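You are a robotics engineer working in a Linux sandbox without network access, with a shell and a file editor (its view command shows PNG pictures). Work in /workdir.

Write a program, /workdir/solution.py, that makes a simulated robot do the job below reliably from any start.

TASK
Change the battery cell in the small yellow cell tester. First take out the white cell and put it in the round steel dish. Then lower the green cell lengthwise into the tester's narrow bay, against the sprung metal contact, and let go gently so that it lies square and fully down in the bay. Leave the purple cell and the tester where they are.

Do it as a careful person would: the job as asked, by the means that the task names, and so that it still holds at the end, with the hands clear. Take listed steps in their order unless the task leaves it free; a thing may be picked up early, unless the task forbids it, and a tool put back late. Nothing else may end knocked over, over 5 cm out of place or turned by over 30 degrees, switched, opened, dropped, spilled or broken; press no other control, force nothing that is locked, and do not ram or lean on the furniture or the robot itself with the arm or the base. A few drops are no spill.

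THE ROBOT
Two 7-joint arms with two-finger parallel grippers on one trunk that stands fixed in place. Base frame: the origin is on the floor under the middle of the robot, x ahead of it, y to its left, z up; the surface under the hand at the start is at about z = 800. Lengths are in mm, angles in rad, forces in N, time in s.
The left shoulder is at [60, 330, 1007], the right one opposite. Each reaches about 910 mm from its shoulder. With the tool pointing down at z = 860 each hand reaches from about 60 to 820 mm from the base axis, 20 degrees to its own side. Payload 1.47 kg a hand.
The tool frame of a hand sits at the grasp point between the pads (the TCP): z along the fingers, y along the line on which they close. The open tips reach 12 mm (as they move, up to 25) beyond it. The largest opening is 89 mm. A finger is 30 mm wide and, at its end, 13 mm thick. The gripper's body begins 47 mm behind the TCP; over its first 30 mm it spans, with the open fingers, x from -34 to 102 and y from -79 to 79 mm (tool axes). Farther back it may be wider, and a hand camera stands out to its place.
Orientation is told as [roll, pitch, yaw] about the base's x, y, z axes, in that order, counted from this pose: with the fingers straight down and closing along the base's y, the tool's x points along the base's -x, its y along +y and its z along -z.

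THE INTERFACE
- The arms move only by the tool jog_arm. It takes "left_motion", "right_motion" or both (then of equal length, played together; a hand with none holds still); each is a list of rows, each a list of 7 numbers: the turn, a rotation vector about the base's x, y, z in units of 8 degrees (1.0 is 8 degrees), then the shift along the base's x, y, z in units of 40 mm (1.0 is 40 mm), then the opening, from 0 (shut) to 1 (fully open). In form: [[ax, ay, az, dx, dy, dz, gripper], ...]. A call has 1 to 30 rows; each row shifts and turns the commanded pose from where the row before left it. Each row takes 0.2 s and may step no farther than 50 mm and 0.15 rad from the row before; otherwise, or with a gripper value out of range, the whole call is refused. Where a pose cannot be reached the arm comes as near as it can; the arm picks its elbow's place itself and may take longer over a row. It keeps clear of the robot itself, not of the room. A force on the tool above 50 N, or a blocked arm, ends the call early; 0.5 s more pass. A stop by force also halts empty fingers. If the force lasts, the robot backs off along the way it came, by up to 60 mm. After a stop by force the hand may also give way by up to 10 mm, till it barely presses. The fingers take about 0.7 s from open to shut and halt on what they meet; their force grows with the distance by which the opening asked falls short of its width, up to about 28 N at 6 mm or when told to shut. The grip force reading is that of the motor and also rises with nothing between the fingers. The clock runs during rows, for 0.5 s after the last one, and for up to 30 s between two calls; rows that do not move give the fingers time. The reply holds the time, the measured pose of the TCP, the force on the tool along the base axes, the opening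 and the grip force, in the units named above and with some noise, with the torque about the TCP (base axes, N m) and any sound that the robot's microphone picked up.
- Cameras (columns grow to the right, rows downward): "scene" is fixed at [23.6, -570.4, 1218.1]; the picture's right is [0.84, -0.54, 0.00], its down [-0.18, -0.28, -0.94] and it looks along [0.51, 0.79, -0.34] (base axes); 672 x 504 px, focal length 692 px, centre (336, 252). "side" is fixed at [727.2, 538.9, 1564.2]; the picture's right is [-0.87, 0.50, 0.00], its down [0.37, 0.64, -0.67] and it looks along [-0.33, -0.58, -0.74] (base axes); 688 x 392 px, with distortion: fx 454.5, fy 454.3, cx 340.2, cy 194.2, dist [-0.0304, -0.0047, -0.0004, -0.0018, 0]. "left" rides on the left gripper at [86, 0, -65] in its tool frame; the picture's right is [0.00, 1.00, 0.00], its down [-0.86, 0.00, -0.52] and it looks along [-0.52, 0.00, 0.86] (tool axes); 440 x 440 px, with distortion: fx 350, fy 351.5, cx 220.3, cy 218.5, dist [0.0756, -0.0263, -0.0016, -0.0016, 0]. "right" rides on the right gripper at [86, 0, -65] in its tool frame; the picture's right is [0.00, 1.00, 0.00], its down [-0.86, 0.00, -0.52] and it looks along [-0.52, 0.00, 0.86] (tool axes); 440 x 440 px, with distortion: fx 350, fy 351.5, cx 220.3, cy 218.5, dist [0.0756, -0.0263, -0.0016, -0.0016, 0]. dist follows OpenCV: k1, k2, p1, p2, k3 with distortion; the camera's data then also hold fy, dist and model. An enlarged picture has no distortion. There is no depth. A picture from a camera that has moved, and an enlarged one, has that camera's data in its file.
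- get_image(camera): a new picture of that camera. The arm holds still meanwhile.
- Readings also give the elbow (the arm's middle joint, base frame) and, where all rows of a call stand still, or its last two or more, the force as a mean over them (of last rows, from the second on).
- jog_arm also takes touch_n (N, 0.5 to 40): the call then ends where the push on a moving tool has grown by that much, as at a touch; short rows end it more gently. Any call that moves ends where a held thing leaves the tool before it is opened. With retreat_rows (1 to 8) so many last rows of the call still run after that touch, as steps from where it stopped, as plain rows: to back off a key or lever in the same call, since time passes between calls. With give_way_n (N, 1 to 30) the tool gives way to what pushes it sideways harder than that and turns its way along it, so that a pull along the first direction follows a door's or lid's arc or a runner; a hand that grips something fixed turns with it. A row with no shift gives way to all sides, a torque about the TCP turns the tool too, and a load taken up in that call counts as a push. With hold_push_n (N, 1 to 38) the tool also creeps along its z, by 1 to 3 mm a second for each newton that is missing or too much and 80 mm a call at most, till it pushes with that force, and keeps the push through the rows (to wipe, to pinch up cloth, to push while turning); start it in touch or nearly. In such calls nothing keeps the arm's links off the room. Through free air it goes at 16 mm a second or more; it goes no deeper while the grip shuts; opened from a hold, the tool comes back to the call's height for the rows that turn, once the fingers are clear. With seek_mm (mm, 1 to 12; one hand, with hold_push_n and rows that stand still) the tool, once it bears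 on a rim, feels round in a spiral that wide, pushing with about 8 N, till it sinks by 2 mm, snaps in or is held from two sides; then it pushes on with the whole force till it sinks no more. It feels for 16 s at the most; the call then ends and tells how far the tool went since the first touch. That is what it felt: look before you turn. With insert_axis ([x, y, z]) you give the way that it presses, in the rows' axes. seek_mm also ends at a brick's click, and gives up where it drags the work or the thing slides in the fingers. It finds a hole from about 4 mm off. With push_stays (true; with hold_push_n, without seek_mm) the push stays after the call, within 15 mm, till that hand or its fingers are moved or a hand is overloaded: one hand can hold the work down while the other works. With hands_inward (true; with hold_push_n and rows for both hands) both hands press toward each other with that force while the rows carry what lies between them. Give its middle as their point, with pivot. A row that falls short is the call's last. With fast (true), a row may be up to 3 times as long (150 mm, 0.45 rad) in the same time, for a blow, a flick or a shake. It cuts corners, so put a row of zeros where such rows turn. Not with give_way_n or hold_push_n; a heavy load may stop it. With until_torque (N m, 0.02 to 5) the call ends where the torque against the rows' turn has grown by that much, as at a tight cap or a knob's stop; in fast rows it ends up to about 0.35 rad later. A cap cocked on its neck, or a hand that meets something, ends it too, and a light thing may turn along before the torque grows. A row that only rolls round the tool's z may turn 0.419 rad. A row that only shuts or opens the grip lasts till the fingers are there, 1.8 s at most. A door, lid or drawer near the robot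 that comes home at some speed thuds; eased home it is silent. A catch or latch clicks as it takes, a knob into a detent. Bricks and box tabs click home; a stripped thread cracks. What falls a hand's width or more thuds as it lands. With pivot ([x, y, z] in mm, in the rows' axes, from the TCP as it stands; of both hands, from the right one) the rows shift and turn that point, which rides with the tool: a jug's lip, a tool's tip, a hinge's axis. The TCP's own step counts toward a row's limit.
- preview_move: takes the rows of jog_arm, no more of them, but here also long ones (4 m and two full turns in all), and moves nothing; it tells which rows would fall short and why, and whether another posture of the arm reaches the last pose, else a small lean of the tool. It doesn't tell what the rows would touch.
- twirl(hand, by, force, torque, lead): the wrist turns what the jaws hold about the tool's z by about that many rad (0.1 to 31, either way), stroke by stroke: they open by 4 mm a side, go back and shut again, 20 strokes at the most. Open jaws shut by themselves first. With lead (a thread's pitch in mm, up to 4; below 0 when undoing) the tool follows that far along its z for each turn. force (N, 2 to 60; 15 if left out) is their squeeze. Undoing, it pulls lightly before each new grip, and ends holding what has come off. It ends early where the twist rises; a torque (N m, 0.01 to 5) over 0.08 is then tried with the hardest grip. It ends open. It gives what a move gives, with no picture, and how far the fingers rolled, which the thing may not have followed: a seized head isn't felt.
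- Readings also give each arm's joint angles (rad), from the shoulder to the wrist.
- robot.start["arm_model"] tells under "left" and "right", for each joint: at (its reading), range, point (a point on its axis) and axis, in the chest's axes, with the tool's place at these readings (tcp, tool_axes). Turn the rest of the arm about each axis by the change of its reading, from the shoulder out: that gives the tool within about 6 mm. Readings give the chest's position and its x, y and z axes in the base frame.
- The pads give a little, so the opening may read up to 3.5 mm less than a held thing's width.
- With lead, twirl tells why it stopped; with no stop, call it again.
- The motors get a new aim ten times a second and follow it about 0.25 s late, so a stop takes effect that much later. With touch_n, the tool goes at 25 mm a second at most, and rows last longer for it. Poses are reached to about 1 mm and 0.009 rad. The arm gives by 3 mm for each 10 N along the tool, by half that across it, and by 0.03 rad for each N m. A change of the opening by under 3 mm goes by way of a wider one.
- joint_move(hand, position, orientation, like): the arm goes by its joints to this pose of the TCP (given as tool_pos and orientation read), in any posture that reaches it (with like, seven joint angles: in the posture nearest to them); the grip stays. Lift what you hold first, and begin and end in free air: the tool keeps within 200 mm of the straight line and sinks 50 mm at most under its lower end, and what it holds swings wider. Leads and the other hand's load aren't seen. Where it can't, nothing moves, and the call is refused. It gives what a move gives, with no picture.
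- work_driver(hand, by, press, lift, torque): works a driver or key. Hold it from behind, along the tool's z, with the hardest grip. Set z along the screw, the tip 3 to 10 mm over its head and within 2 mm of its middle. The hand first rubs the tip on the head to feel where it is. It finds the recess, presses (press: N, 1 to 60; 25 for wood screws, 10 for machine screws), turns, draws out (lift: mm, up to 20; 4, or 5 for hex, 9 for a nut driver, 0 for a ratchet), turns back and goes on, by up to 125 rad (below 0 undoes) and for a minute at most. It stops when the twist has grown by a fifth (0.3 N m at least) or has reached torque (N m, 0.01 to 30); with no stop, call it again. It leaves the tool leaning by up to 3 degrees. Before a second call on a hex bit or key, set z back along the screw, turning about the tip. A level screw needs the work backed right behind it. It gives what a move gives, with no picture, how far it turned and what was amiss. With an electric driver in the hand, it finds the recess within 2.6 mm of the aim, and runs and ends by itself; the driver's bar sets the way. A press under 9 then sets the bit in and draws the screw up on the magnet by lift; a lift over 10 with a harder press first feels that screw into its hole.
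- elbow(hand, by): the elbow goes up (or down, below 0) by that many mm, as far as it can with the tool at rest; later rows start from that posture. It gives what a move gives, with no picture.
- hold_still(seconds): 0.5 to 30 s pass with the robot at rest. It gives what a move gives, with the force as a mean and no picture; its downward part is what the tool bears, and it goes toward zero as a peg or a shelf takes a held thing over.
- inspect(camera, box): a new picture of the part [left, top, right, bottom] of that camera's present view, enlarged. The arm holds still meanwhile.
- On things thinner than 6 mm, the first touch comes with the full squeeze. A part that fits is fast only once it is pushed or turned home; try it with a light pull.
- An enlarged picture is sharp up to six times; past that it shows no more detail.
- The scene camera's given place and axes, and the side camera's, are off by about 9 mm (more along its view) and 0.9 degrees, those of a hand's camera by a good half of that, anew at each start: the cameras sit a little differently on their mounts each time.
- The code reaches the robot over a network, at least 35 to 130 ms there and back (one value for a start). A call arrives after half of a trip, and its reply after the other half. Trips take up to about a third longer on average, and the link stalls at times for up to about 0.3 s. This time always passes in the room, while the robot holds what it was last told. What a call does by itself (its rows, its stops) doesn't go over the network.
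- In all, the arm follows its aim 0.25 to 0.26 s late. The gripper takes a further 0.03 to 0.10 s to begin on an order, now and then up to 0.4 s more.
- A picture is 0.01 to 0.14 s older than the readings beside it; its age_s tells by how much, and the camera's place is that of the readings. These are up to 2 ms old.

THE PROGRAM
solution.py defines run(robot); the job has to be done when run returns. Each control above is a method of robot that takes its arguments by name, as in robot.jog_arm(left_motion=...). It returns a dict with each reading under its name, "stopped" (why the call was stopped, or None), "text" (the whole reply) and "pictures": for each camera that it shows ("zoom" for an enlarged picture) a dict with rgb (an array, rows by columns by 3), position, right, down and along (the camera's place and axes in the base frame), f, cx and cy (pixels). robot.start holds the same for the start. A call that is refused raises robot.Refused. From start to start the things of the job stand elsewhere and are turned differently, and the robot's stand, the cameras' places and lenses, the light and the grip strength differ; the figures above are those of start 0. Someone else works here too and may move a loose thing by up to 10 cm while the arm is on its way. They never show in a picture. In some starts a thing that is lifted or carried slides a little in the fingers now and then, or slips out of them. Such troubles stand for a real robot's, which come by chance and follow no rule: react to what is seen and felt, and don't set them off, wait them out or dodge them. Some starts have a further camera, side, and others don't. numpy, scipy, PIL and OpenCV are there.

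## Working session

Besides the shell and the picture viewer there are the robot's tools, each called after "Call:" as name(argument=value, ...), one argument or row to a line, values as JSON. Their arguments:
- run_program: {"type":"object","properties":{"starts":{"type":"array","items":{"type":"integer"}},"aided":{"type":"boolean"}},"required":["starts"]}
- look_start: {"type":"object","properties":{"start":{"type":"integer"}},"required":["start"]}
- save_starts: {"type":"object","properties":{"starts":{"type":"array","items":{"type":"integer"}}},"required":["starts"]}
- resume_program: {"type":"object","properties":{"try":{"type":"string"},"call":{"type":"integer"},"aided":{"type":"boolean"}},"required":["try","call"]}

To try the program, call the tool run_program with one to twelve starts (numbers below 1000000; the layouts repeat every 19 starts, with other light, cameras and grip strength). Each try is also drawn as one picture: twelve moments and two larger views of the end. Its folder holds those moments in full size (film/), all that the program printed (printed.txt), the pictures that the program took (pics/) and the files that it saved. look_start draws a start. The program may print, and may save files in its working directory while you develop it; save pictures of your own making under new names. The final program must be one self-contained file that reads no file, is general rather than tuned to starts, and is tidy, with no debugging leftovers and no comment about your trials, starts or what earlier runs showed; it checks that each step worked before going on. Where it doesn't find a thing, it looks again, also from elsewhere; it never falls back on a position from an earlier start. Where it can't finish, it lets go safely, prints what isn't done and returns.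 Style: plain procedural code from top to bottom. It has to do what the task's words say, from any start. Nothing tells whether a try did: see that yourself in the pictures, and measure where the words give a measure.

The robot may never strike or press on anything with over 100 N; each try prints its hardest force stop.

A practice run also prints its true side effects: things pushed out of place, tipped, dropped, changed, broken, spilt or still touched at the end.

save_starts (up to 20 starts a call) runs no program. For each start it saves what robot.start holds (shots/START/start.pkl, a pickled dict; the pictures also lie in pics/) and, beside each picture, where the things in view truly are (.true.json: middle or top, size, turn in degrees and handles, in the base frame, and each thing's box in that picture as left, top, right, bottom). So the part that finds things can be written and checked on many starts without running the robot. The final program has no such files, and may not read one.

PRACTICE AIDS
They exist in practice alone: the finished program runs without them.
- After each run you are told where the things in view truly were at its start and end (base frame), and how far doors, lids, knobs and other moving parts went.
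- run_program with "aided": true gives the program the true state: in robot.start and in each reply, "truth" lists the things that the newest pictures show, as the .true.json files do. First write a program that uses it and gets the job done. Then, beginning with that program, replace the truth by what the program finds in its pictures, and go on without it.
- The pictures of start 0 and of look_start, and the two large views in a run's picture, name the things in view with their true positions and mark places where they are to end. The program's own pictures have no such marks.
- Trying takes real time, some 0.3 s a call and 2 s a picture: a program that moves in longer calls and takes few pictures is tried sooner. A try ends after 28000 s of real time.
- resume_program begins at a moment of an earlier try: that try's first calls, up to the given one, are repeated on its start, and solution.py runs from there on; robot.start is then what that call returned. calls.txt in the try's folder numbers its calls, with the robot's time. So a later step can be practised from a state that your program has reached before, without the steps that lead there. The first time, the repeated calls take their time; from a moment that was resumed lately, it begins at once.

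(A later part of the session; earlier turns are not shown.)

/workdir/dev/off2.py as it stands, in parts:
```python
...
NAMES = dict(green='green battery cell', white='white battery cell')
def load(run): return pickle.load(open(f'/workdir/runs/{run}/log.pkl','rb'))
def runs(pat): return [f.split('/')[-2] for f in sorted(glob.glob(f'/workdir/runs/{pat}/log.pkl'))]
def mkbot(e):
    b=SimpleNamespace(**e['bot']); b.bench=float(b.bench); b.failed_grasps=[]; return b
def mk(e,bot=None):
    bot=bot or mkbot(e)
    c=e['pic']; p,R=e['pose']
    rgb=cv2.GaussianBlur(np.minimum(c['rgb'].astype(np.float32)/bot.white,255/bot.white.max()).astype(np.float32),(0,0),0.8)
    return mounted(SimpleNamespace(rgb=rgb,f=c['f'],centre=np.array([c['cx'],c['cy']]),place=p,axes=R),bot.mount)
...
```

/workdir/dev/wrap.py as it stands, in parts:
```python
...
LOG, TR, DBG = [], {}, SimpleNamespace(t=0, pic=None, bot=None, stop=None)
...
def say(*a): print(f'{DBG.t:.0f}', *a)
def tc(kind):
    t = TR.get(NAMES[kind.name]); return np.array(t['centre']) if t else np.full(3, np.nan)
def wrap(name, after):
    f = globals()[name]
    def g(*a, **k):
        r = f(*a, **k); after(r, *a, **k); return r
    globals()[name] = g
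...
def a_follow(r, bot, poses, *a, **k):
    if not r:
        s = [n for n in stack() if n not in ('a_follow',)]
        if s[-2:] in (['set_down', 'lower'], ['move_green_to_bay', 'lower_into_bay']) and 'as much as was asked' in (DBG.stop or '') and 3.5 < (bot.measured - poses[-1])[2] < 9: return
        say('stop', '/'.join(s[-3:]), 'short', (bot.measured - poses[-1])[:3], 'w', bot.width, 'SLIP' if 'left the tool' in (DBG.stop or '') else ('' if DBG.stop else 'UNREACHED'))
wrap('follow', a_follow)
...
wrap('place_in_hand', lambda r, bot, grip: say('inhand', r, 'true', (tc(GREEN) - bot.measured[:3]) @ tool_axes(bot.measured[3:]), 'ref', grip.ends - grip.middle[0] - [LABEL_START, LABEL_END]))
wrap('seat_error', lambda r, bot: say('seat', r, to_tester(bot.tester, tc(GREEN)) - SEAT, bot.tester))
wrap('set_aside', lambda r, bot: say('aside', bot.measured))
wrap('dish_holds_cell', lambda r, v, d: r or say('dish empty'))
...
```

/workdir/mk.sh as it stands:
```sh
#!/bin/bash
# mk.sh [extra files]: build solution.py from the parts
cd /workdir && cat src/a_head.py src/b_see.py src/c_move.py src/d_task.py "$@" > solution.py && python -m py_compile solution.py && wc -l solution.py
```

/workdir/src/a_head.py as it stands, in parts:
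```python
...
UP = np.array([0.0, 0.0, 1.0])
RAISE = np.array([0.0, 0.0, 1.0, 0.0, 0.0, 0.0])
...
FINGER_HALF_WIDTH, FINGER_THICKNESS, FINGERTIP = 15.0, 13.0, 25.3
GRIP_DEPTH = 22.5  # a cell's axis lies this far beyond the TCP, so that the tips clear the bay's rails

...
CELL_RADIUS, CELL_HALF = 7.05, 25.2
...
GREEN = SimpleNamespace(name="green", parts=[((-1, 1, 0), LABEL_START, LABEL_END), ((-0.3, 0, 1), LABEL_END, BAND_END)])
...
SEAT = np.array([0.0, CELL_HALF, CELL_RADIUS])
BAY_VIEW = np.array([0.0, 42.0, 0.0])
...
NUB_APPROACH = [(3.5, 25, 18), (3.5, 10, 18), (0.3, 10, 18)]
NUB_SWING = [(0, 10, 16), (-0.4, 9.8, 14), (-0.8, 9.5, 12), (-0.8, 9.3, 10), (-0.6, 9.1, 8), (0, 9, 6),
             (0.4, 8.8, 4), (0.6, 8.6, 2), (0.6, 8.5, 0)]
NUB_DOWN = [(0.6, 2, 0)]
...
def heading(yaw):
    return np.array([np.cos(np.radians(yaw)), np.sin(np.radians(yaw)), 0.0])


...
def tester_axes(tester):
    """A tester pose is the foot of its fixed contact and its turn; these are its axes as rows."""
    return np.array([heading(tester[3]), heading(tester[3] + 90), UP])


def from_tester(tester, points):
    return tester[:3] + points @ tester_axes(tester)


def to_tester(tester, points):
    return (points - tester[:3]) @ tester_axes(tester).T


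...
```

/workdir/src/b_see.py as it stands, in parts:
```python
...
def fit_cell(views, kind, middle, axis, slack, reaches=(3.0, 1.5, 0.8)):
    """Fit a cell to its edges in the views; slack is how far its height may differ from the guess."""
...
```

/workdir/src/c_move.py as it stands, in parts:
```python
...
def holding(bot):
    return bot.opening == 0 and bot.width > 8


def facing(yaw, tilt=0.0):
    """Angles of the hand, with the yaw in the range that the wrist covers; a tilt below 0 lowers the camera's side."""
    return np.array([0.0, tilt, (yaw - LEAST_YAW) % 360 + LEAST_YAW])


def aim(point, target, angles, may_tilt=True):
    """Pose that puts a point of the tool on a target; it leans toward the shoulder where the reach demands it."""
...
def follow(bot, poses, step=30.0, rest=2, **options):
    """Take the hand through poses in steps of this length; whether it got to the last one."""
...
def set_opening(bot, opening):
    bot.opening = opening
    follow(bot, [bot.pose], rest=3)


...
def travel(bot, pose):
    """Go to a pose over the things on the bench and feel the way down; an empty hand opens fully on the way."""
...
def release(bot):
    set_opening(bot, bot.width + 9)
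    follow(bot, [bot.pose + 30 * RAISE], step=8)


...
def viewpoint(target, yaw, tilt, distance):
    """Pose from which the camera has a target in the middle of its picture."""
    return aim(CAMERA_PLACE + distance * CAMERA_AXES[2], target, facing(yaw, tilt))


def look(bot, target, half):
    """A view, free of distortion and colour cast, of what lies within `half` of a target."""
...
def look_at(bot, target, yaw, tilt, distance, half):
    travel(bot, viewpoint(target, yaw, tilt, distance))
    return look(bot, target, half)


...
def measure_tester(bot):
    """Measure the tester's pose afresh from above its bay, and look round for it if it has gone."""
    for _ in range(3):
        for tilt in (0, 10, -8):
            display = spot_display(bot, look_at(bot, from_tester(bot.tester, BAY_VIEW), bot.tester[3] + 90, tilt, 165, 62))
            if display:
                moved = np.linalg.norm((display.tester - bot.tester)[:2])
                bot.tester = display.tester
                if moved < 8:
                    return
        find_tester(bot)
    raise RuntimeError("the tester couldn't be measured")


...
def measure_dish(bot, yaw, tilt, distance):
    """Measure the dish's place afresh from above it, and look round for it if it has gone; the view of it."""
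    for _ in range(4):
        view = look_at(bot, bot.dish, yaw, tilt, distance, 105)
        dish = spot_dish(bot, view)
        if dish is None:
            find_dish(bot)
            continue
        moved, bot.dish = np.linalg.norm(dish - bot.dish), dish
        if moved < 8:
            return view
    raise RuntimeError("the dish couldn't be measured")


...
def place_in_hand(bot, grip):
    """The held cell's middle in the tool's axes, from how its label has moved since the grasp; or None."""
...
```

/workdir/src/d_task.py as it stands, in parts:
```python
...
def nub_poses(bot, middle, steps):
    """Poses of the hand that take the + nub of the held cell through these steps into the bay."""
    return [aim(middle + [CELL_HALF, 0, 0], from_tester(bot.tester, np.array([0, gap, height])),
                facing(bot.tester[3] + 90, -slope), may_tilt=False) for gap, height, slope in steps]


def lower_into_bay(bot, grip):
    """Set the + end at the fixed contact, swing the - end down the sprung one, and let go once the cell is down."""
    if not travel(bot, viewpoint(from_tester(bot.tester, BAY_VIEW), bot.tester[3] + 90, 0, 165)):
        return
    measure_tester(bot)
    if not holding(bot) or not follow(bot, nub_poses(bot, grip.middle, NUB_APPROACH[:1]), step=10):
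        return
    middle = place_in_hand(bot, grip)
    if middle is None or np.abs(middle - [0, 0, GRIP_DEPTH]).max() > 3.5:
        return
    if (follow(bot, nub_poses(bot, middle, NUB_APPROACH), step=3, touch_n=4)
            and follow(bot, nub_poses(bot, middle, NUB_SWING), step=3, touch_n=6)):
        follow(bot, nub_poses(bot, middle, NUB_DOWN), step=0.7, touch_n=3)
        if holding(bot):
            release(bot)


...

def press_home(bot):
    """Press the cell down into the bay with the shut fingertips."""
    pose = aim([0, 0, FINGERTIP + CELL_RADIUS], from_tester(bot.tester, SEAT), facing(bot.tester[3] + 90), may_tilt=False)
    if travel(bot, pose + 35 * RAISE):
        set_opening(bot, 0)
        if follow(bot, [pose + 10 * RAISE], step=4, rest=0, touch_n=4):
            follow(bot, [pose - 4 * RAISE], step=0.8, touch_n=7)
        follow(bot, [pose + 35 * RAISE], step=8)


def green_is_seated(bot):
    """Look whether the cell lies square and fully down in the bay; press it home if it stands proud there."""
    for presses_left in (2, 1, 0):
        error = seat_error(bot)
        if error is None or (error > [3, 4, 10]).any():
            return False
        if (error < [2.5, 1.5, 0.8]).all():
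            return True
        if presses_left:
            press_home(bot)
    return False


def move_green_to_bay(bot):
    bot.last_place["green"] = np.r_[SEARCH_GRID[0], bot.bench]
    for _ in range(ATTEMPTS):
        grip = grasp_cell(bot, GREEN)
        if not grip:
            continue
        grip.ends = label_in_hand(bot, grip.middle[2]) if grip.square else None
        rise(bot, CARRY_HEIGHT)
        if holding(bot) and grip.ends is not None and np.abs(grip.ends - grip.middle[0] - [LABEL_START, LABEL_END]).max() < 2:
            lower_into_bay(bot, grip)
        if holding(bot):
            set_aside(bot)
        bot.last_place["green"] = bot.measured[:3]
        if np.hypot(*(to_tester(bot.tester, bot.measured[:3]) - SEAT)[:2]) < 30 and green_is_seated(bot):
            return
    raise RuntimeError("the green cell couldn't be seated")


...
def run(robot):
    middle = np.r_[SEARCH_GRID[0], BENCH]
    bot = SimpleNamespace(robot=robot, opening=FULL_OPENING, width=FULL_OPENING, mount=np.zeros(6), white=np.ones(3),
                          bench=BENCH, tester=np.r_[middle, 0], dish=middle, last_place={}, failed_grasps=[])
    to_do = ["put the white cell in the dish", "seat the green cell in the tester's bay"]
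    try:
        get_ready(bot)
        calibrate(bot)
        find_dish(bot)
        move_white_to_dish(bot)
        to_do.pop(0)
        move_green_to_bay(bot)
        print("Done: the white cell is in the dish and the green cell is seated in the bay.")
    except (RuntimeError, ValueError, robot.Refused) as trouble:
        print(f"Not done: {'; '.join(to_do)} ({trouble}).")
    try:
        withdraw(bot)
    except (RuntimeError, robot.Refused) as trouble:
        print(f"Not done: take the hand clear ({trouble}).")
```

Call:
run_program(
  starts=[20,21,22,23,24,27,28,29],
  aided=true,
)

```text
start 20: the program ran to its end; ended at 183 s after 101 calls; force stops 0; side effects: none; picture: runs/016_start20/film.png
truly, at the start (base frame, mm): white battery cell middle [739.0, 222.0, 823.0], turned -90.0 degrees; dish top [507.0, -52.0, 814.0], turned -111.0 degrees; green battery cell middle [627.0, 165.0, 807.0], turned 17.0 degrees; tester bay top [719.0, 222.0, 816.0], turned -90.0 degrees; steel parts dish middle [507.0, -52.0, 821.0], turned -111.0 degrees; kitchen scale tare button middle [564.0, 435.0, 819.0], slid to -0.0 (shut 0.0, open 2.0); grey resin ball cup middle [670.0, 320.0, 806.0], turned -90.0 degrees; cell tester key middle [688.0, 192.0, 818.0], slid to -0.0 (shut 0.0, open 2.0); sprung contact middle [719.0, 245.0, 824.0], slid to -0.0 (shut 0.0, open 5.0); cell tester middle [710.0, 220.0, 814.0], turned -90.0 degrees; lab beaker middle [760.0, -45.0, 847.0], turned -90.0 degrees
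truly, at the end (base frame, mm): white battery cell middle [507.0, -53.0, 821.0], turned -90.0 degrees; dish top [507.0, -52.0, 814.0], turned -111.0 degrees; green battery cell middle [720.0, 220.0, 824.0], turned -90.0 degrees; tester bay top [721.0, 221.0, 816.0], turned -90.0 degrees; steel parts dish middle [507.0, -52.0, 821.0], turned -111.0 degrees; purple battery cell middle [709.0, 100.0, 807.0], turned -90.0 degrees; cell tester key middle [690.0, 192.0, 818.0], slid to -0.0 (shut 0.0, open 2.0); lab beaker middle [760.0, -45.0, 847.0], turned -90.0 degrees; cell tester middle [712.0, 220.0, 814.0], turned -90.0 degrees; sprung contact middle [720.0, 247.0, 824.0], slid to 2.4 (shut 0.0, open 5.0); grey resin ball cup middle [670.0, 320.0, 806.0], turned -90.0 degrees; ultrasonic bath start key middle [868.0, 90.0, 867.0], slid to -0.0 (shut 0.0, open 2.0)
truly, parts that move: kitchen scale tare button slides from 0 (shut) to 2 (open) mm: -0 at the start, -0 to -0 on the way, -0 at the end; cell tester key slides from 0 (shut) to 2 (open) mm: -0 at the start, -0 to -0 on the way, -0 at the end; sprung contact slides from 0 (shut) to 5 (open) mm: -0 at the start, -0 to 2.5 on the way, 2.4 at the end; ultrasonic bath start key slides from 0 (shut) to 2 (open) mm: -0 at the start, -0 to -0 on the way, -0 at the end; curing time dial turns from 0 (shut) to 180 (open) degrees: 0 at the start, 0 to 0 on the way, 0 at the end; curing box start key slides from 0 (shut) to 2 (open) mm: -0 at the start, -0 to -0 on the way, -0 at the end; curing box lid turns from 0 (shut) to 100 (open) degrees: -0 at the start, -0 to -0 on the way, -0 at the end; ultrasonic bath lid turns from 0 (shut) to 105 (open) degrees: 105 at the start, 105 to 105 on the way, 105 at the end
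58 cal [719.2, 194.4, 816.2, 0.1] 10
152 inhand [-0.1  0.  21.4] true [-0.2  0.4 21.5] ref [-0.1  0.2]
178 seat [0.7 0.5 0.7] [-0.8  0.8  0.8] [720.9 194.  816.2   0.2]
Done: the white cell is in the dish and the green cell is seated in the bay.
183 end 27

start 21: the program ran to its end; ended at 184 s after 99 calls; force stops 0; side effects: none; picture: runs/016_start21/film.png
truly, at the start (base frame, mm): white battery cell middle [739.0, 222.0, 823.0], turned -90.0 degrees; dish top [408.0, 56.0, 814.0], turned -56.0 degrees; green battery cell middle [627.0, 162.0, 807.0], turned 16.0 degrees; tester bay top [719.0, 222.0, 816.0], turned -90.0 degrees; kitchen scale tare button middle [564.0, 435.0, 819.0], slid to -0.0 (shut 0.0, open 2.0); kitchen scale middle [650.0, 490.0, 809.0], turned -90.0 degrees; steel parts dish middle [408.0, 56.0, 821.0], turned -56.0 degrees; grey resin ball cup middle [670.0, 320.0, 806.0], turned -90.0 degrees; right rear paddle middle [575.0, 697.0, 830.0], slid to -0.0 (shut 0.0, open 1.0); sprung contact middle [719.0, 245.0, 824.0], slid to -0.0 (shut 0.0, open 5.0); white resin ball cup middle [750.0, 330.0, 806.0], turned -90.0 degrees; cell tester key middle [688.0, 192.0, 818.0], slid to -0.0 (shut 0.0, open 2.0); cell tester middle [710.0, 220.0, 814.0], turned -90.0 degrees; gamepad back shell middle [575.0, 737.0, 821.0], turned -90.0 degrees; lab beaker middle [760.0, -45.0, 847.0], turned -90.0 degrees; curing time dial middle [822.0, 365.0, 826.0], turned to 0.0 degrees (shut 0.0, open 180.0)
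truly, at the end (base frame, mm): white battery cell middle [408.0, 55.0, 821.0], turned -90.0 degrees; dish top [408.0, 56.0, 814.0], turned -56.0 degrees; green battery cell middle [720.0, 220.0, 823.0], turned -90.0 degrees; tester bay top [719.0, 221.0, 816.0], turned -90.0 degrees; steel parts dish middle [408.0, 56.0, 821.0], turned -56.0 degrees; purple battery cell middle [709.0, 100.0, 807.0], turned -90.0 degrees; cell tester key middle [688.0, 192.0, 818.0], slid to -0.0 (shut 0.0, open 2.0); lab beaker middle [760.0, -45.0, 847.0], turned -90.0 degrees; cell tester middle [710.0, 220.0, 814.0], turned -90.0 degrees; sprung contact middle [719.0, 248.0, 824.0], slid to 2.4 (shut 0.0, open 5.0); grey resin ball cup middle [670.0, 320.0, 806.0], turned -90.0 degrees
truly, parts that move: kitchen scale tare button slides from 0 (shut) to 2 (open) mm: -0 at the start, -0 to -0 on the way, -0 at the end; right rear paddle slides from 0 (shut) to 1 (open) mm: -0 at the start, -0 to -0 on the way, -0 at the end; sprung contact slides from 0 (shut) to 5 (open) mm: -0 at the start, -0 to 2.5 on the way, 2.4 at the end; cell tester key slides from 0 (shut) to 2 (open) mm: -0 at the start, -0 to -0 on the way, -0 at the end; curing time dial turns from 0 (shut) to 180 (open) degrees: 0 at the start, 0 to 0 on the way, 0 at the end; curing box start key slides from 0 (shut) to 2 (open) mm: -0 at the start, -0 to -0 on the way, -0 at the end; ultrasonic bath start key slides from 0 (shut) to 2 (open) mm: -0 at the start, -0 to -0 on the way, -0 at the end; curing box lid turns from 0 (shut) to 100 (open) degrees: -0 at the start, -0 to -0 on the way, -0 at the end
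62 cal [719.3, 194.4, 815.8, 0.0] 10
154 inhand [ 0.5  0.  22.5] true [ 1.1  0.  23. ] ref [1.2 0.9]
179 seat [1.2 0.2 0.4] [0.8 0.5 0.2] [719.1 194.3 815.8  -0.3]
Done: the white cell is in the dish and the green cell is seated in the bay.
184 end 27

start 22: the program ran to its end; ended at 181 s after 101 calls; force stops 0; side effects: none; picture: runs/016_start22/film.png
truly, at the start (base frame, mm): white battery cell middle [689.0, 171.0, 823.0], turned -90.0 degrees; dish top [482.0, -91.0, 814.0], turned -160.0 degrees; green battery cell middle [478.0, 102.0, 807.0], turned -37.0 degrees; tester bay top [669.0, 171.0, 816.0], turned -90.0 degrees; steel parts dish middle [482.0, -91.0, 821.0], turned -160.0 degrees; kitchen scale tare button middle [514.0, 385.0, 819.0], slid to -0.0 (shut 0.0, open 2.0); grey resin ball cup middle [620.0, 270.0, 806.0], turned -90.0 degrees; cell tester key middle [638.0, 142.0, 818.0], slid to -0.0 (shut 0.0, open 2.0); sprung contact middle [669.0, 195.0, 824.0], slid to -0.0 (shut 0.0, open 5.0); cell tester middle [660.0, 170.0, 814.0], turned -90.0 degrees; kitchen scale middle [600.0, 440.0, 809.0], turned -90.0 degrees; purple battery cell middle [659.0, 50.0, 807.0], turned -90.0 degrees; white resin ball cup middle [700.0, 280.0, 806.0], turned -90.0 degrees; lab beaker middle [710.0, -95.0, 847.0], turned -90.0 degrees
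truly, at the end (base frame, mm): white battery cell middle [482.0, -92.0, 821.0], turned -90.0 degrees; dish top [482.0, -91.0, 814.0], turned -160.0 degrees; green battery cell middle [669.0, 170.0, 823.0], turned -90.0 degrees; tester bay top [669.0, 171.0, 816.0], turned -90.0 degrees; steel parts dish middle [482.0, -91.0, 821.0], turned -160.0 degrees; cell tester key middle [638.0, 142.0, 818.0], slid to -0.0 (shut 0.0, open 2.0); purple battery cell middle [659.0, 50.0, 807.0], turned -90.0 degrees; cell tester middle [660.0, 170.0, 814.0], turned -90.0 degrees; sprung contact middle [670.0, 197.0, 824.0], slid to 2.4 (shut 0.0, open 5.0); lab beaker middle [710.0, -95.0, 847.0], turned -90.0 degrees; grey resin ball cup middle [620.0, 270.0, 806.0], turned -90.0 degrees; ultrasonic bath start key middle [818.0, 40.0, 867.0], slid to -0.0 (shut 0.0, open 2.0); white resin ball cup middle [700.0, 280.0, 806.0], turned -90.0 degrees; kitchen scale tare button middle [514.0, 385.0, 819.0], slid to -0.0 (shut 0.0, open 2.0)
truly, parts that move: kitchen scale tare button slides from 0 (shut) to 2 (open) mm: -0 at the start, -0 to -0 on the way, -0 at the end; cell tester key slides from 0 (shut) to 2 (open) mm: -0 at the start, -0 to -0 on the way, -0 at the end; sprung contact slides from 0 (shut) to 5 (open) mm: -0 at the start, -0 to 2.5 on the way, 2.4 at the end; ultrasonic bath start key slides from 0 (shut) to 2 (open) mm: -0 at the start, -0 to -0 on the way, -0 at the end; curing time dial turns from 0 (shut) to 180 (open) degrees: 0 at the start, 0 to 0 on the way, 0 at the end; curing box start key slides from 0 (shut) to 2 (open) mm: -0 at the start, -0 to -0 on the way, -0 at the end; curing box lid turns from 0 (shut) to 100 (open) degrees: -0 at the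 start, -0 to -0 on the way, -0 at the end; ultrasonic bath lid turns from 0 (shut) to 105 (open) degrees: 105 at the start, 105 to 105 on the way, 105 at the end
58 cal [669.2, 144.2, 816.1, -0.1] 10
151 inhand [-0.6  0.  23.1] true [ 0.6 -0.6 22.5] ref [0.6 0.6]
177 seat [0.5 0.8 0.4] [-0.4  0.8 -0.2] [669.2 144.  816.1  -0.4]
Done: the white cell is in the dish and the green cell is seated in the bay.
181 end 27

start 23: the program ran to its end; ended at 257 s after 140 calls; force stops 0; side effects: none; picture: runs/016_start23/film.png
truly, at the start (base frame, mm): white battery cell middle [689.0, 171.0, 823.0], turned -90.0 degrees; dish top [455.0, -116.0, 814.0], turned -100.0 degrees; green battery cell middle [565.0, 81.0, 807.0], turned 142.0 degrees; tester bay top [669.0, 171.0, 816.0], turned -90.0 degrees; steel parts dish middle [455.0, -116.0, 821.0], turned -100.0 degrees; kitchen scale tare button middle [514.0, 385.0, 819.0], slid to -0.0 (shut 0.0, open 2.0); grey resin ball cup middle [620.0, 270.0, 806.0], turned -90.0 degrees; cell tester key middle [638.0, 142.0, 818.0], slid to -0.0 (shut 0.0, open 2.0); sprung contact middle [669.0, 195.0, 824.0], slid to -0.0 (shut 0.0, open 5.0); kitchen scale middle [600.0, 440.0, 809.0], turned -90.0 degrees; cell tester middle [660.0, 170.0, 814.0], turned -90.0 degrees; lab beaker middle [710.0, -95.0, 847.0], turned -90.0 degrees; purple battery cell middle [659.0, 50.0, 807.0], turned -90.0 degrees; white resin ball cup middle [700.0, 280.0, 806.0], turned -90.0 degrees
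truly, at the end (base frame, mm): white battery cell middle [454.0, -116.0, 821.0], turned -90.0 degrees; dish top [455.0, -116.0, 814.0], turned -100.0 degrees; green battery cell middle [670.0, 169.0, 823.0], turned -90.0 degrees; tester bay top [670.0, 171.0, 816.0], turned -90.0 degrees; steel parts dish middle [455.0, -116.0, 821.0], turned -100.0 degrees; cell tester key middle [640.0, 141.0, 818.0], slid to -0.0 (shut 0.0, open 2.0); purple battery cell middle [659.0, 50.0, 807.0], turned -90.0 degrees; cell tester middle [661.0, 169.0, 814.0], turned -90.0 degrees; sprung contact middle [670.0, 197.0, 824.0], slid to 2.4 (shut 0.0, open 5.0); lab beaker middle [710.0, -95.0, 847.0], turned -90.0 degrees; grey resin ball cup middle [620.0, 270.0, 806.0], turned -90.0 degrees; ultrasonic bath start key middle [818.0, 40.0, 867.0], slid to -0.0 (shut 0.0, open 2.0); white resin ball cup middle [700.0, 280.0, 806.0], turned -90.0 degrees; kitchen scale tare button middle [514.0, 385.0, 819.0], slid to -0.0 (shut 0.0, open 2.0)
truly, parts that move: kitchen scale tare button slides from 0 (shut) to 2 (open) mm: -0 at the start, -0 to -0 on the way, -0 at the end; cell tester key slides from 0 (shut) to 2 (open) mm: -0 at the start, -0 to -0 on the way, -0 at the end; sprung contact slides from 0 (shut) to 5 (open) mm: -0 at the start, -0 to 2.5 on the way, 2.4 at the end; ultrasonic bath start key slides from 0 (shut) to 2 (open) mm: -0 at the start, -0 to -0 on the way, -0 at the end; curing time dial turns from 0 (shut) to 180 (open) degrees: 0 at the start, 0 to 0 on the way, 0 at the end; curing box start key slides from 0 (shut) to 2 (open) mm: -0 at the start, -0 to -0 on the way, -0 at the end; curing box lid turns from 0 (shut) to 100 (open) degrees: -0 at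 the start, -0 to -0 on the way, -0 at the end; ultrasonic bath lid turns from 0 (shut) to 105 (open) degrees: 105 at the start, 105 to 105 on the way, 105 at the end
59 cal [669.2, 144.3, 815.9, -0.1] 10
164 grip None 29.9
226 inhand [-0.1  0.  22.1] true [ 0.2 -0.1 22.1] ref [1.3 0.8]
252 seat [0.6 0.  0.1] [-0.6  0.1  0.1] [670.7 143.7 815.9   0.1]
Done: the white cell is in the dish and the green cell is seated in the bay.
257 end 30

start 24: the program ran to its end; ended at 358 s after 198 calls; force stops 0; side effects: none; picture: runs/016_start24/film.png
truly, at the start (base frame, mm): white battery cell middle [689.0, 171.0, 823.0], turned -90.0 degrees; dish top [338.0, -69.0, 814.0], turned 84.0 degrees; green battery cell middle [552.0, 133.0, 807.0], turned -72.0 degrees; tester bay top [669.0, 171.0, 816.0], turned -90.0 degrees; lab beaker middle [710.0, -95.0, 847.0], turned -90.0 degrees; steel parts dish middle [338.0, -69.0, 821.0], turned 84.0 degrees; purple battery cell middle [659.0, 50.0, 807.0], turned -90.0 degrees; cell tester key middle [638.0, 142.0, 818.0], slid to -0.0 (shut 0.0, open 2.0); kitchen scale tare button middle [514.0, 385.0, 819.0], slid to -0.0 (shut 0.0, open 2.0); ultrasonic bath start key middle [818.0, 40.0, 867.0], slid to -0.0 (shut 0.0, open 2.0); cell tester middle [660.0, 170.0, 814.0], turned -90.0 degrees; sprung contact middle [669.0, 195.0, 824.0], slid to -0.0 (shut 0.0, open 5.0)
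truly, at the end (base frame, mm): white battery cell middle [340.0, -70.0, 821.0], turned -90.0 degrees; dish top [338.0, -69.0, 814.0], turned 84.0 degrees; green battery cell middle [669.0, 171.0, 823.0], turned -90.0 degrees; tester bay top [669.0, 172.0, 816.0], turned -90.0 degrees; cell tester key middle [639.0, 142.0, 818.0], slid to -0.0 (shut 0.0, open 2.0); purple battery cell middle [659.0, 50.0, 807.0], turned -90.0 degrees; steel parts dish middle [338.0, -69.0, 821.0], turned 84.0 degrees; cell tester middle [660.0, 171.0, 814.0], turned -90.0 degrees; sprung contact middle [669.0, 198.0, 824.0], slid to 2.4 (shut 0.0, open 5.0); lab beaker middle [710.0, -95.0, 847.0], turned -90.0 degrees; grey resin ball cup middle [620.0, 270.0, 806.0], turned -90.0 degrees; ultrasonic bath start key middle [818.0, 40.0, 867.0], slid to -0.0 (shut 0.0, open 2.0); white resin ball cup middle [700.0, 280.0, 806.0], turned -90.0 degrees; kitchen scale tare button middle [514.0, 385.0, 819.0], slid to -0.0 (shut 0.0, open 2.0)
truly, parts that move: cell tester key slides from 0 (shut) to 2 (open) mm: -0 at the start, -0 to -0 on the way, -0 at the end; kitchen scale tare button slides from 0 (shut) to 2 (open) mm: -0 at the start, -0 to -0 on the way, -0 at the end; ultrasonic bath start key slides from 0 (shut) to 2 (open) mm: -0 at the start, -0 to -0 on the way, -0 at the end; sprung contact slides from 0 (shut) to 5 (open) mm: -0 at the start, -0 to 2.5 on the way, 2.4 at the end; curing time dial turns from 0 (shut) to 180 (open) degrees: 0 at the start, 0 to 0 on the way, 0 at the end; curing box start key slides from 0 (shut) to 2 (open) mm: -0 at the start, -0 to -0 on the way, -0 at the end; curing box lid turns from 0 (shut) to 100 (open) degrees: -0 at the start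, -0 to -0 on the way, -0 at the end; ultrasonic bath lid turns from 0 (shut) to 105 (open) degrees: 105 at the start, 105 to 105 on the way, 105 at the end
61 cal [669.1, 144.3, 816.0, -0.0] 10
117 stop move_white_to_dish/travel/glide short [80.5 53.4  2. ] w 0.1 SLIP
123 dish empty
130 dish empty
162 grip None 29.6
177 exam 27 white [539.6  14.1 807.1] ('match 0.83 level True err', '[0.1 0.1 0.1]', 'slope 0.0')
190 stop travel/rise/glide short [ -0.9   0.  -61.3] w 0.1 SLIP
196 dish empty
203 dish empty
230 stop move_white_to_dish/travel/glide short [101.6  41.4  -0.5] w 0.2 SLIP
238 dish empty
245 dish empty
327 inhand [ 0.1  0.  22.2] true [ 0.3  0.3 22.3] ref [-0.8 -0.2]
353 seat [0.5 0.5 0.4] [-0.5  1.  -0.1] [669.7 144.8 816.    0.3]
Done: the white cell is in the dish and the green cell is seated in the bay.
358 end 49

start 27: the program ran to its end; ended at 230 s after 131 calls; force stops 0; side effects: none; picture: runs/016_start27/film.png
truly, at the start (base frame, mm): white battery cell middle [689.0, 171.0, 823.0], turned -90.0 degrees; dish top [379.0, 20.0, 814.0], turned -21.0 degrees; green battery cell middle [555.0, 79.0, 807.0], turned 8.0 degrees; tester bay top [669.0, 171.0, 816.0], turned -90.0 degrees; steel parts dish middle [379.0, 20.0, 821.0], turned -21.0 degrees; lab beaker middle [710.0, -95.0, 847.0], turned -90.0 degrees; purple battery cell middle [659.0, 50.0, 807.0], turned -90.0 degrees; cell tester key middle [638.0, 142.0, 818.0], slid to -0.0 (shut 0.0, open 2.0); kitchen scale tare button middle [514.0, 385.0, 819.0], slid to -0.0 (shut 0.0, open 2.0); cell tester middle [660.0, 170.0, 814.0], turned -90.0 degrees; grey resin ball cup middle [620.0, 270.0, 806.0], turned -90.0 degrees; sprung contact middle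 [669.0, 195.0, 824.0], slid to -0.0 (shut 0.0, open 5.0); ultrasonic bath start key middle [818.0, 40.0, 867.0], slid to -0.0 (shut 0.0, open 2.0)
truly, at the end (base frame, mm): white battery cell middle [378.0, 19.0, 821.0], turned -90.0 degrees; dish top [379.0, 20.0, 814.0], turned -21.0 degrees; green battery cell middle [671.0, 169.0, 824.0], turned -91.0 degrees; tester bay top [670.0, 171.0, 816.0], turned -91.0 degrees; steel parts dish middle [379.0, 20.0, 821.0], turned -21.0 degrees; cell tester key middle [639.0, 141.0, 818.0], slid to -0.0 (shut 0.0, open 2.0); purple battery cell middle [659.0, 50.0, 807.0], turned -90.0 degrees; cell tester middle [661.0, 169.0, 814.0], turned -91.0 degrees; sprung contact middle [671.0, 197.0, 824.0], slid to 2.4 (shut 0.0, open 5.0); lab beaker middle [710.0, -95.0, 847.0], turned -90.0 degrees; grey resin ball cup middle [620.0, 270.0, 806.0], turned -90.0 degrees; ultrasonic bath start key middle [818.0, 40.0, 867.0], slid to -0.0 (shut 0.0, open 2.0); white resin ball cup middle [700.0, 280.0, 806.0], turned -90.0 degrees; kitchen scale tare button middle [514.0, 385.0, 819.0], slid to -0.0 (shut 0.0, open 2.0)
truly, parts that move: cell tester key slides from 0 (shut) to 2 (open) mm: -0 at the start, -0 to -0 on the way, -0 at the end; kitchen scale tare button slides from 0 (shut) to 2 (open) mm: -0 at the start, -0 to -0 on the way, -0 at the end; sprung contact slides from 0 (shut) to 5 (open) mm: -0 at the start, -0 to 2.5 on the way, 2.4 at the end; ultrasonic bath start key slides from 0 (shut) to 2 (open) mm: -0 at the start, -0 to -0 on the way, -0 at the end; curing time dial turns from 0 (shut) to 180 (open) degrees: 0 at the start, 0 to 0 on the way, 0 at the end; curing box start key slides from 0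 (shut) to 2 (open) mm: -0 at the start, -0 to -0 on the way, -0 at the end; ultrasonic bath lid turns from 0 (shut) to 105 (open) degrees: 105 at the start, 105 to 105 on the way, 105 at the end
57 cal [669.2, 144.2, 816.0, -0.1] 10
97 stop move_white_to_dish/travel/glide short [177.2  83.8  -0.4] w 0.0 SLIP
104 dish empty
111 dish empty
122 exam 19 white [588.7 132.2 807.1] None
134 exam 22 white [498.2 170.  807.1] ('match 0.84 level True err', '[0.8 0.5 0.1]', 'slope 0.0')
200 inhand [ 0.2  0.  21.8] true [-0.1 -0.4 21.3] ref [-0.5 -0.1]
225 seat [1.1 0.7 0.4] [0.8 0.4 0.9] [670.  143.4 816.   -0.7]
Done: the white cell is in the dish and the green cell is seated in the bay.
230 end 34

start 28: the program ran to its end; ended at 191 s after 102 calls; force stops 0; side effects: none; picture: runs/016_start28/film.png
truly, at the start (base frame, mm): white battery cell middle [689.0, 121.0, 823.0], turned -90.0 degrees; dish top [439.0, -63.0, 814.0], turned -162.0 degrees; green battery cell middle [581.0, 37.0, 807.0], turned 152.0 degrees; tester bay top [669.0, 121.0, 816.0], turned -90.0 degrees; kitchen scale tare button middle [514.0, 335.0, 819.0], slid to -0.0 (shut 0.0, open 2.0); steel parts dish middle [439.0, -63.0, 821.0], turned -162.0 degrees; grey resin ball cup middle [620.0, 220.0, 806.0], turned -90.0 degrees; kitchen scale middle [600.0, 390.0, 809.0], turned -90.0 degrees; sprung contact middle [669.0, 145.0, 824.0], slid to -0.0 (shut 0.0, open 5.0); cell tester key middle [638.0, 92.0, 818.0], slid to -0.0 (shut 0.0, open 2.0); cell tester middle [660.0, 120.0, 814.0], turned -90.0 degrees; white resin ball cup middle [700.0, 230.0, 806.0], turned -90.0 degrees; purple battery cell middle [659.0, 0.0, 807.0], turned -90.0 degrees; curing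 time dial middle [772.0, 265.0, 826.0], turned to 0.0 degrees (shut 0.0, open 180.0); lab beaker middle [710.0, -145.0, 847.0], turned -90.0 degrees
truly, at the end (base frame, mm): white battery cell middle [441.0, -64.0, 821.0], turned -90.0 degrees; dish top [439.0, -63.0, 814.0], turned -162.0 degrees; green battery cell middle [668.0, 119.0, 823.0], turned -90.0 degrees; tester bay top [670.0, 121.0, 816.0], turned -90.0 degrees; steel parts dish middle [439.0, -63.0, 821.0], turned -162.0 degrees; cell tester key middle [639.0, 91.0, 818.0], slid to -0.0 (shut 0.0, open 2.0); purple battery cell middle [659.0, 0.0, 807.0], turned -90.0 degrees; cell tester middle [661.0, 119.0, 814.0], turned -90.0 degrees; sprung contact middle [670.0, 147.0, 824.0], slid to 2.4 (shut 0.0, open 5.0); grey resin ball cup middle [620.0, 220.0, 806.0], turned -90.0 degrees; lab beaker middle [710.0, -145.0, 847.0], turned -90.0 degrees; kitchen scale tare button middle [514.0, 335.0, 819.0], slid to -0.0 (shut 0.0, open 2.0); ultrasonic bath start key middle [818.0, -10.0, 867.0], slid to -0.0 (shut 0.0, open 2.0); white resin ball cup middle [700.0, 230.0, 806.0], turned -90.0 degrees; curing time dial middle [772.0, 265.0, 826.0], turned to 0.0 degrees (shut 0.0, open 180.0)
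truly, parts that move: kitchen scale tare button slides from 0 (shut) to 2 (open) mm: -0 at the start, -0 to -0 on the way, -0 at the end; sprung contact slides from 0 (shut) to 5 (open) mm: -0 at the start, -0 to 2.5 on the way, 2.4 at the end; cell tester key slides from 0 (shut) to 2 (open) mm: -0 at the start, -0 to -0 on the way, -0 at the end; curing time dial turns from 0 (shut) to 180 (open) degrees: 0 at the start, 0 to 0 on the way, 0 at the end; ultrasonic bath start key slides from 0 (shut) to 2 (open) mm: -0 at the start, -0 to -0 on the way, -0 at the end; curing box start key slides from 0 (shut) to 2 (open) mm: -0 at the start, -0 to -0 on the way, -0 at the end; curing box lid turns from 0 (shut) to 100 (open) degrees: -0 at the start, -0 to -0 on the way, -0 at the end; ultrasonic bath lid turns from 0 (shut) to 105 (open) degrees: 105 at the start, 105 to 105 on the way, 105 at the end
58 cal [669.2, 94.2, 815.9, 0.0] 10
160 inhand [-0.1  0.  22.2] true [-0.2 -0.5 21.8] ref [-0.1  0.1]
187 seat [2.4 0.1 0.2] [-2.3 -0.3  0.1] [670.3  94.1 815.9  -0. ]
Done: the white cell is in the dish and the green cell is seated in the bay.
191 end 27

start 29: the program ran to its end; ended at 168 s after 98 calls; force stops 0; side effects: none; picture: runs/016_start29/film.png
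truly, at the start (base frame, mm): white battery cell middle [739.0, 171.0, 823.0], turned -90.0 degrees; dish top [560.0, -14.0, 814.0], turned -173.0 degrees; green battery cell middle [605.0, 137.0, 807.0], turned 170.0 degrees; tester bay top [719.0, 171.0, 816.0], turned -90.0 degrees; steel parts dish middle [560.0, -14.0, 821.0], turned -173.0 degrees; kitchen scale tare button middle [564.0, 385.0, 819.0], slid to -0.0 (shut 0.0, open 2.0); grey resin ball cup middle [670.0, 270.0, 806.0], turned -90.0 degrees; kitchen scale middle [650.0, 440.0, 809.0], turned -90.0 degrees
truly, at the end (base frame, mm): white battery cell middle [573.0, 2.0, 821.0], turned -90.0 degrees; dish top [560.0, -14.0, 814.0], turned -173.0 degrees; green battery cell middle [720.0, 170.0, 823.0], turned -90.0 degrees; tester bay top [720.0, 171.0, 816.0], turned -90.0 degrees; steel parts dish middle [560.0, -14.0, 821.0], turned -173.0 degrees; cell tester key middle [689.0, 142.0, 818.0], slid to -0.0 (shut 0.0, open 2.0); purple battery cell middle [709.0, 50.0, 807.0], turned -90.0 degrees; cell tester middle [711.0, 170.0, 814.0], turned -90.0 degrees; sprung contact middle [720.0, 197.0, 824.0], slid to 2.4 (shut 0.0, open 5.0); lab beaker middle [760.0, -95.0, 847.0], turned -90.0 degrees; grey resin ball cup middle [670.0, 270.0, 806.0], turned -90.0 degrees; kitchen scale tare button middle [564.0, 385.0, 819.0], slid to -0.0 (shut 0.0, open 2.0); white resin ball cup middle [750.0, 280.0, 806.0], turned -90.0 degrees
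truly, parts that move: kitchen scale tare button slides from 0 (shut) to 2 (open) mm: -0 at the start, -0 to -0 on the way, -0 at the end; cell tester key slides from 0 (shut) to 2 (open) mm: -0 at the start, -0 to -0 on the way, -0 at the end; sprung contact slides from 0 (shut) to 5 (open) mm: -0 at the start, -0 to 2.5 on the way, 2.4 at the end; ultrasonic bath start key slides from 0 (shut) to 2 (open) mm: -0 at the start, -0 to -0 on the way, -0 at the end; curing time dial turns from 0 (shut) to 180 (open) degrees: 0 at the start, 0 to 0 on the way, 0 at the end; curing box start key slides from 0 (shut) to 2 (open) mm: -0 at the start, -0 to -0 on the way, -0 at the end; curing box lid turns from 0 (shut) to 100 (open) degrees: -0 at the start, -0 to -0 on the way, -0 at the end; ultrasonic bath lid turns from 0 (shut) to 105 (open) degrees: 105 at the start, 105 to 105 on the way, 105 at the end
57 cal [719.4, 144.3, 815.9, 0.1] 10
101 stop move_white_to_dish/travel/glide short [-0.4 -1.3 -0.5] w 0.0 SLIP
137 inhand [-0.1  0.  22.8] true [ 0.5  0.6 22.5] ref [-0.3 -0.3]
163 seat [0.2 0.4 0.4] [-0.5  0.8  0. ] [720.5 144.  815.9  -0.1]
Done: the white cell is in the dish and the green cell is seated in the bay.
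168 end 26
```

```bash
cd /workdir && cat > dev/t5.py <<'EOF'
exec(open('/workdir/dev/off2.py').read())
for r in runs('01[256]*'):
    L=load(r); k=[i for i,e in enumerate(L) if e['tag']=='seat_error']
    if not k: continue
    b=mkbot(L[k[0]]); V=[mk(L[i]) for i in k[:3]]
    seat,axis=from_tester(b.tester,SEAT),-heading(b.tester[3]+90); o=[]
    for S in ([0,1,2],[0,1],[1,2]):
        c=fit_cell([V[i] for i in S],GREEN,seat,axis,10,(6,3,1.5,.8))
        e=(c.middle-seat+np.outer([1,-1],CELL_HALF*(c.axis-axis)))@tester_axes(b.tester).T
        o.append(f'm{c.match:.2f} u{e[:,0]} v{e[0,1]:.1f} z{e[:,2]}')
    print(r[4:].ljust(8),L[k[0]]['truth'][NAMES['green']]['centre'][2],L[k[0]]['truth'][NAMES['green']]['foot_top_z'],' | '.join(o))
EOF
python dev/t5.py
```

```text
start7   823.0 [815.0, 830.0] m0.91 u[-0.97 -0.86] v0.3 z[-0.08  0.11] | m0.99 u[-0.99 -0.95] v0.5 z[-0.56 -0.53] | m0.93 u[-0.98 -0.84] v0.3 z[0.28 0.16]
start0   823.0 [816.0, 830.0] m0.92 u[-0.82 -0.81] v0.1 z[0.19 0.32] | m0.99 u[-0.84 -0.87] v0.1 z[-0.17 -0.34] | m0.93 u[-0.93 -0.84] v0.1 z[0.66 0.44]
start16  823.0 [813.0, 833.0] m0.92 u[-0.84 -0.82] v0.4 z[-0.01 -0.02] | m0.94 u[-0.88 -0.87] v0.7 z[-0.58 -0.43] | m0.93 u[-0.81 -0.87] v0.5 z[0.03 0.05]
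start6   823.0 [816.0, 830.0] m0.95 u[-0.57 -0.58] v0.7 z[-0.25 -0.3 ] | m1.00 u[-0.57 -0.54] v0.6 z[0.14 0.08] | m0.94 u[-0.63 -0.68] v0.7 z[-0.44 -0.2 ]
start20  824.0 [816.0, 832.0] m0.96 u[-0.64 -0.67] v0.5 z[0.65 0.75] | m0.99 u[-0.68 -0.66] v0.6 z[0.44 0.64] | m0.95 u[-0.7  -0.75] v0.5 z[0.79 0.8 ]
start21  823.0 [816.0, 830.0] m0.97 u[1.25 1.05] v0.2 z[0.35 0.38] | m0.99 u[1.25 1.05] v0.1 z[0.48 0.46] | m0.96 u[1.27 1.02] v0.2 z[0.28 0.4 ]
start22  823.0 [816.0, 830.0] m0.95 u[-0.4 -0.5] v0.8 z[-0.27 -0.39] | m0.98 u[-0.44 -0.51] v0.8 z[-0.53 -0.59] | m0.96 u[-0.37 -0.55] v0.8 z[-0.08 -0.27]
start23  823.0 [816.0, 830.0] m0.95 u[-0.64 -0.65] v-0.0 z[ 0.04 -0.09] | m0.99 u[-0.65 -0.66] v-0.1 z[ 0.04 -0.08] | m0.93 u[-0.6  -0.61] v-0.0 z[ 0.05 -0.12]
start24  823.0 [816.0, 831.0] m0.94 u[-0.44 -0.51] v0.5 z[-0.06  0.4 ] | m0.98 u[-0.44 -0.52] v0.4 z[0.02 0.51] | m0.91 u[-0.55 -0.58] v0.5 z[0.26 0.46]
start27  824.0 [816.0, 831.0] m0.94 u[1.07 0.95] v0.7 z[-0.15  0.39] | m0.99 u[1.03 0.95] v0.7 z[-0.56  0.04] | m0.94 u[0.91 0.77] v0.6 z[0.59 0.58]
start28  823.0 [815.0, 831.0] m0.95 u[-2.38 -2.4 ] v0.1 z[0.11 0.21] | m1.00 u[-2.38 -2.38] v-0.0 z[0.24 0.29] | m0.92 u[-2.35 -2.43] v0.1 z[0.02 0.28]
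start29  823.0 [816.0, 830.0] m0.94 u[-0.19 -0.18] v0.4 z[0.44 0.14] | m0.99 u[-0.19 -0.16] v0.5 z[0.43 0.27] | m0.95 u[-0.23 -0.19] v0.4 z[0.17 0.11]
```

```bash
cd /workdir && python - <<'EOF'
s=open('src/a_head.py').read()
s=s.replace("GRIP_DEPTH = 22.5  # a cell's axis lies this far beyond the TCP, so that the tips clear the bay's rails",
"""# A held cell's axis lies this far beyond the TCP; with less than the least depth the tips land on the bay's rails.
GRIP_DEPTH, LEAST_DEPTH = 23.0, 22.3""")
open('src/a_head.py','w').write(s)
s=open('src/c_move.py').read()
s=s.replace('''and look round for it if it has gone."""
    for _ in range(3):
        for tilt in (0, 10, -8):''','''and look round for it if it has gone; the view of it."""
    for _ in range(3):
        for tilt in (0, 10, -8):''').replace('''                if moved < 8:
                    return
''','''                if moved < 8:
                    return display.view
''')
open('src/c_move.py','w').write(s)
s=open('src/d_task.py').read()
a=s.index('def lower_into_bay'); b=s.index('def move_green_to_bay')
s=s[:a]+'''def press_home(bot):
    """Press the cell down into the bay, lightly, with the shut fingertips."""
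    pose = aim([0, 0, FINGERTIP + CELL_RADIUS], from_tester(bot.tester, SEAT), facing(bot.tester[3] + 90), may_tilt=False)
    if travel(bot, pose + 35 * RAISE):
        set_opening(bot, 0)
        if follow(bot, [pose + 10 * RAISE], step=4, rest=0, touch_n=4):
            follow(bot, [pose - 4 * RAISE], step=0.6, touch_n=6)
        follow(bot, [pose + 35 * RAISE], step=8)


def lower_into_bay(bot, grip):
    """Set the + end at the fixed contact, swing the - end down the sprung one, and let go once the cell is down."""
    if not travel(bot, viewpoint(from_tester(bot.tester, BAY_VIEW), bot.tester[3] + 90, 0, 165)):
        return
    measure_tester(bot)
    if not holding(bot) or not follow(bot, nub_poses(bot, grip.middle, NUB_APPROACH[:1]), step=10):
        return
    middle = place_in_hand(bot, grip)
    if middle is None or np.abs(middle - [0, 0, GRIP_DEPTH]).max() > 3.5:
        return
    if (follow(bot, nub_poses(bot, middle, NUB_APPROACH), step=3, touch_n=4)
            and follow(bot, nub_poses(bot, middle, NUB_SWING), step=3, touch_n=6)):
        follow(bot, nub_poses(bot, middle, NUB_DOWN), step=0.5, touch_n=2.5)
        if holding(bot):
            release(bot)
            bot.left_proud = middle[2] < LEAST_DEPTH


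def ends_in_bay(bot):
    """The two ends of the green cell's axis in the tester's axes, or None if it doesn't lie along the bay."""
    views = [measure_tester(bot)]
    seat = from_tester(bot.tester, SEAT)
    views += [look_at(bot, seat, bot.tester[3] + yaw, tilt, 165, 50) for yaw, tilt in ((90, 25), (10, -12))]
    cell = fit_cell(views, GREEN, seat, -heading(bot.tester[3] + 90), 10, (6, 3, 1.5, 0.8))
    ends = to_tester(bot.tester, cell.middle + np.outer([1, -1], CELL_HALF * cell.axis))
    inside = (np.abs(ends - SEAT + [[0, CELL_HALF, 0], [0, -CELL_HALF, 0]]) < [3.5, 3, 8]).all()
    return ends if cell.match > 0.6 and inside else None


def green_is_seated(bot):
    """Look whether the cell lies square and fully down in the bay; press it home if it stands proud there."""
    for presses in range(3):
        ends = ends_in_bay(bot)
        if ends is None:
            return False
        if not bot.left_proud and ends[:, 2].max() < CELL_RADIUS + 0.6 + 0.3 * presses:
            return np.ptp(ends[:, 0]) < 3
        press_home(bot)
        bot.left_proud = False
    return False


'''+s[b:]
s=s.replace("failed_grasps=[])","failed_grasps=[],\n                          left_proud=False)")
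open('src/d_task.py','w').write(s)
s=open('dev/wrap.py').read()
s=s.replace("wrap('seat_error', lambda r, bot: say('seat', r, to_tester(bot.tester, tc(GREEN)) - SEAT, bot.tester))","""wrap('ends_in_bay', lambda r, bot: say('seat', None if r is None else (r - SEAT + [[0, CELL_HALF, 0], [0, -CELL_HALF, 0]]).round(1).tolist(), to_tester(bot.tester, tc(GREEN)) - SEAT, bot.tester))
wrap('press_home', lambda r, bot: say('pressed'))""")
s=s.replace("""        say('stop', '/'.join(s[-3:])""","""        if s[-1] == 'press_home': return say('press z', (bot.measured - poses[-1])[2].round(1) - 4, DBG.force)
        say('stop', '/'.join(s[-3:])""")
s=s.replace("say('aside', bot.measured)","say('aside', bot.measured[:2].round())")
open('dev/wrap.py','w').write(s)
EOF
cat > dev/exp_drop.py <<'EOF'

ATTEMPTS = 24
def tell(bot, kind):
    t = TR.get(NAMES[kind.name]); return f"{to_tester(bot.tester, tc(kind)).round().tolist()} yaw {t['yaw']} tilt {t['tilt']}" if t else ''
_lib = lower_into_bay
def lower_into_bay(bot, grip):
    if not hasattr(bot, 'rng'): bot.rng = np.random.default_rng(int(bot.robot.start['left_tool_pos'][0] * 10)); bot.n = 0
    bot.n += 1
    if bot.n > 5: return _lib(bot, grip)
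    g = bot.rng; mode = (bot.n + int(bot.robot.start['left_tool_pos'][1])) % 5
    if mode == 0: u, v, yaw = 0, 42, 90
    elif mode == 1: u, v, yaw = g.uniform(-12, 0), g.uniform(25, 42), 90 + g.uniform(-10, 10)
    elif mode == 2: u, v, yaw = g.uniform(-45, -15), g.uniform(0, 45), 90 + g.uniform(-35, 35)
    elif mode == 3: u, v, yaw = g.uniform(-62, -42), g.uniform(-20, 45), 90 + g.uniform(-50, 50)
    if mode == 4:
        measure_tester(bot); follow(bot, nub_poses(bot, grip.middle, NUB_APPROACH[:g.integers(1, 4)]), step=5); u = v = yaw = 0
    else: travel(bot, aim([0, 0, 23], from_tester(bot.tester, np.array([u, v, 50.])), facing(yaw)))
    set_opening(bot, 30); bot.robot.hold_still(seconds=1); look(bot, bot.measured[:3] - 60 * UP, 400)
    say('DROP', mode, np.round([u, v, yaw]), '->', tell(bot, GREEN))
EOF
./mk.sh dev/wrap.py dev/exp_drop.py && python dev/mock.py
```

```text
957 solution.py
Not done: put the white cell in the dish; seat the green cell in the tester's bay (the tester wasn't found).
40 end 16
```

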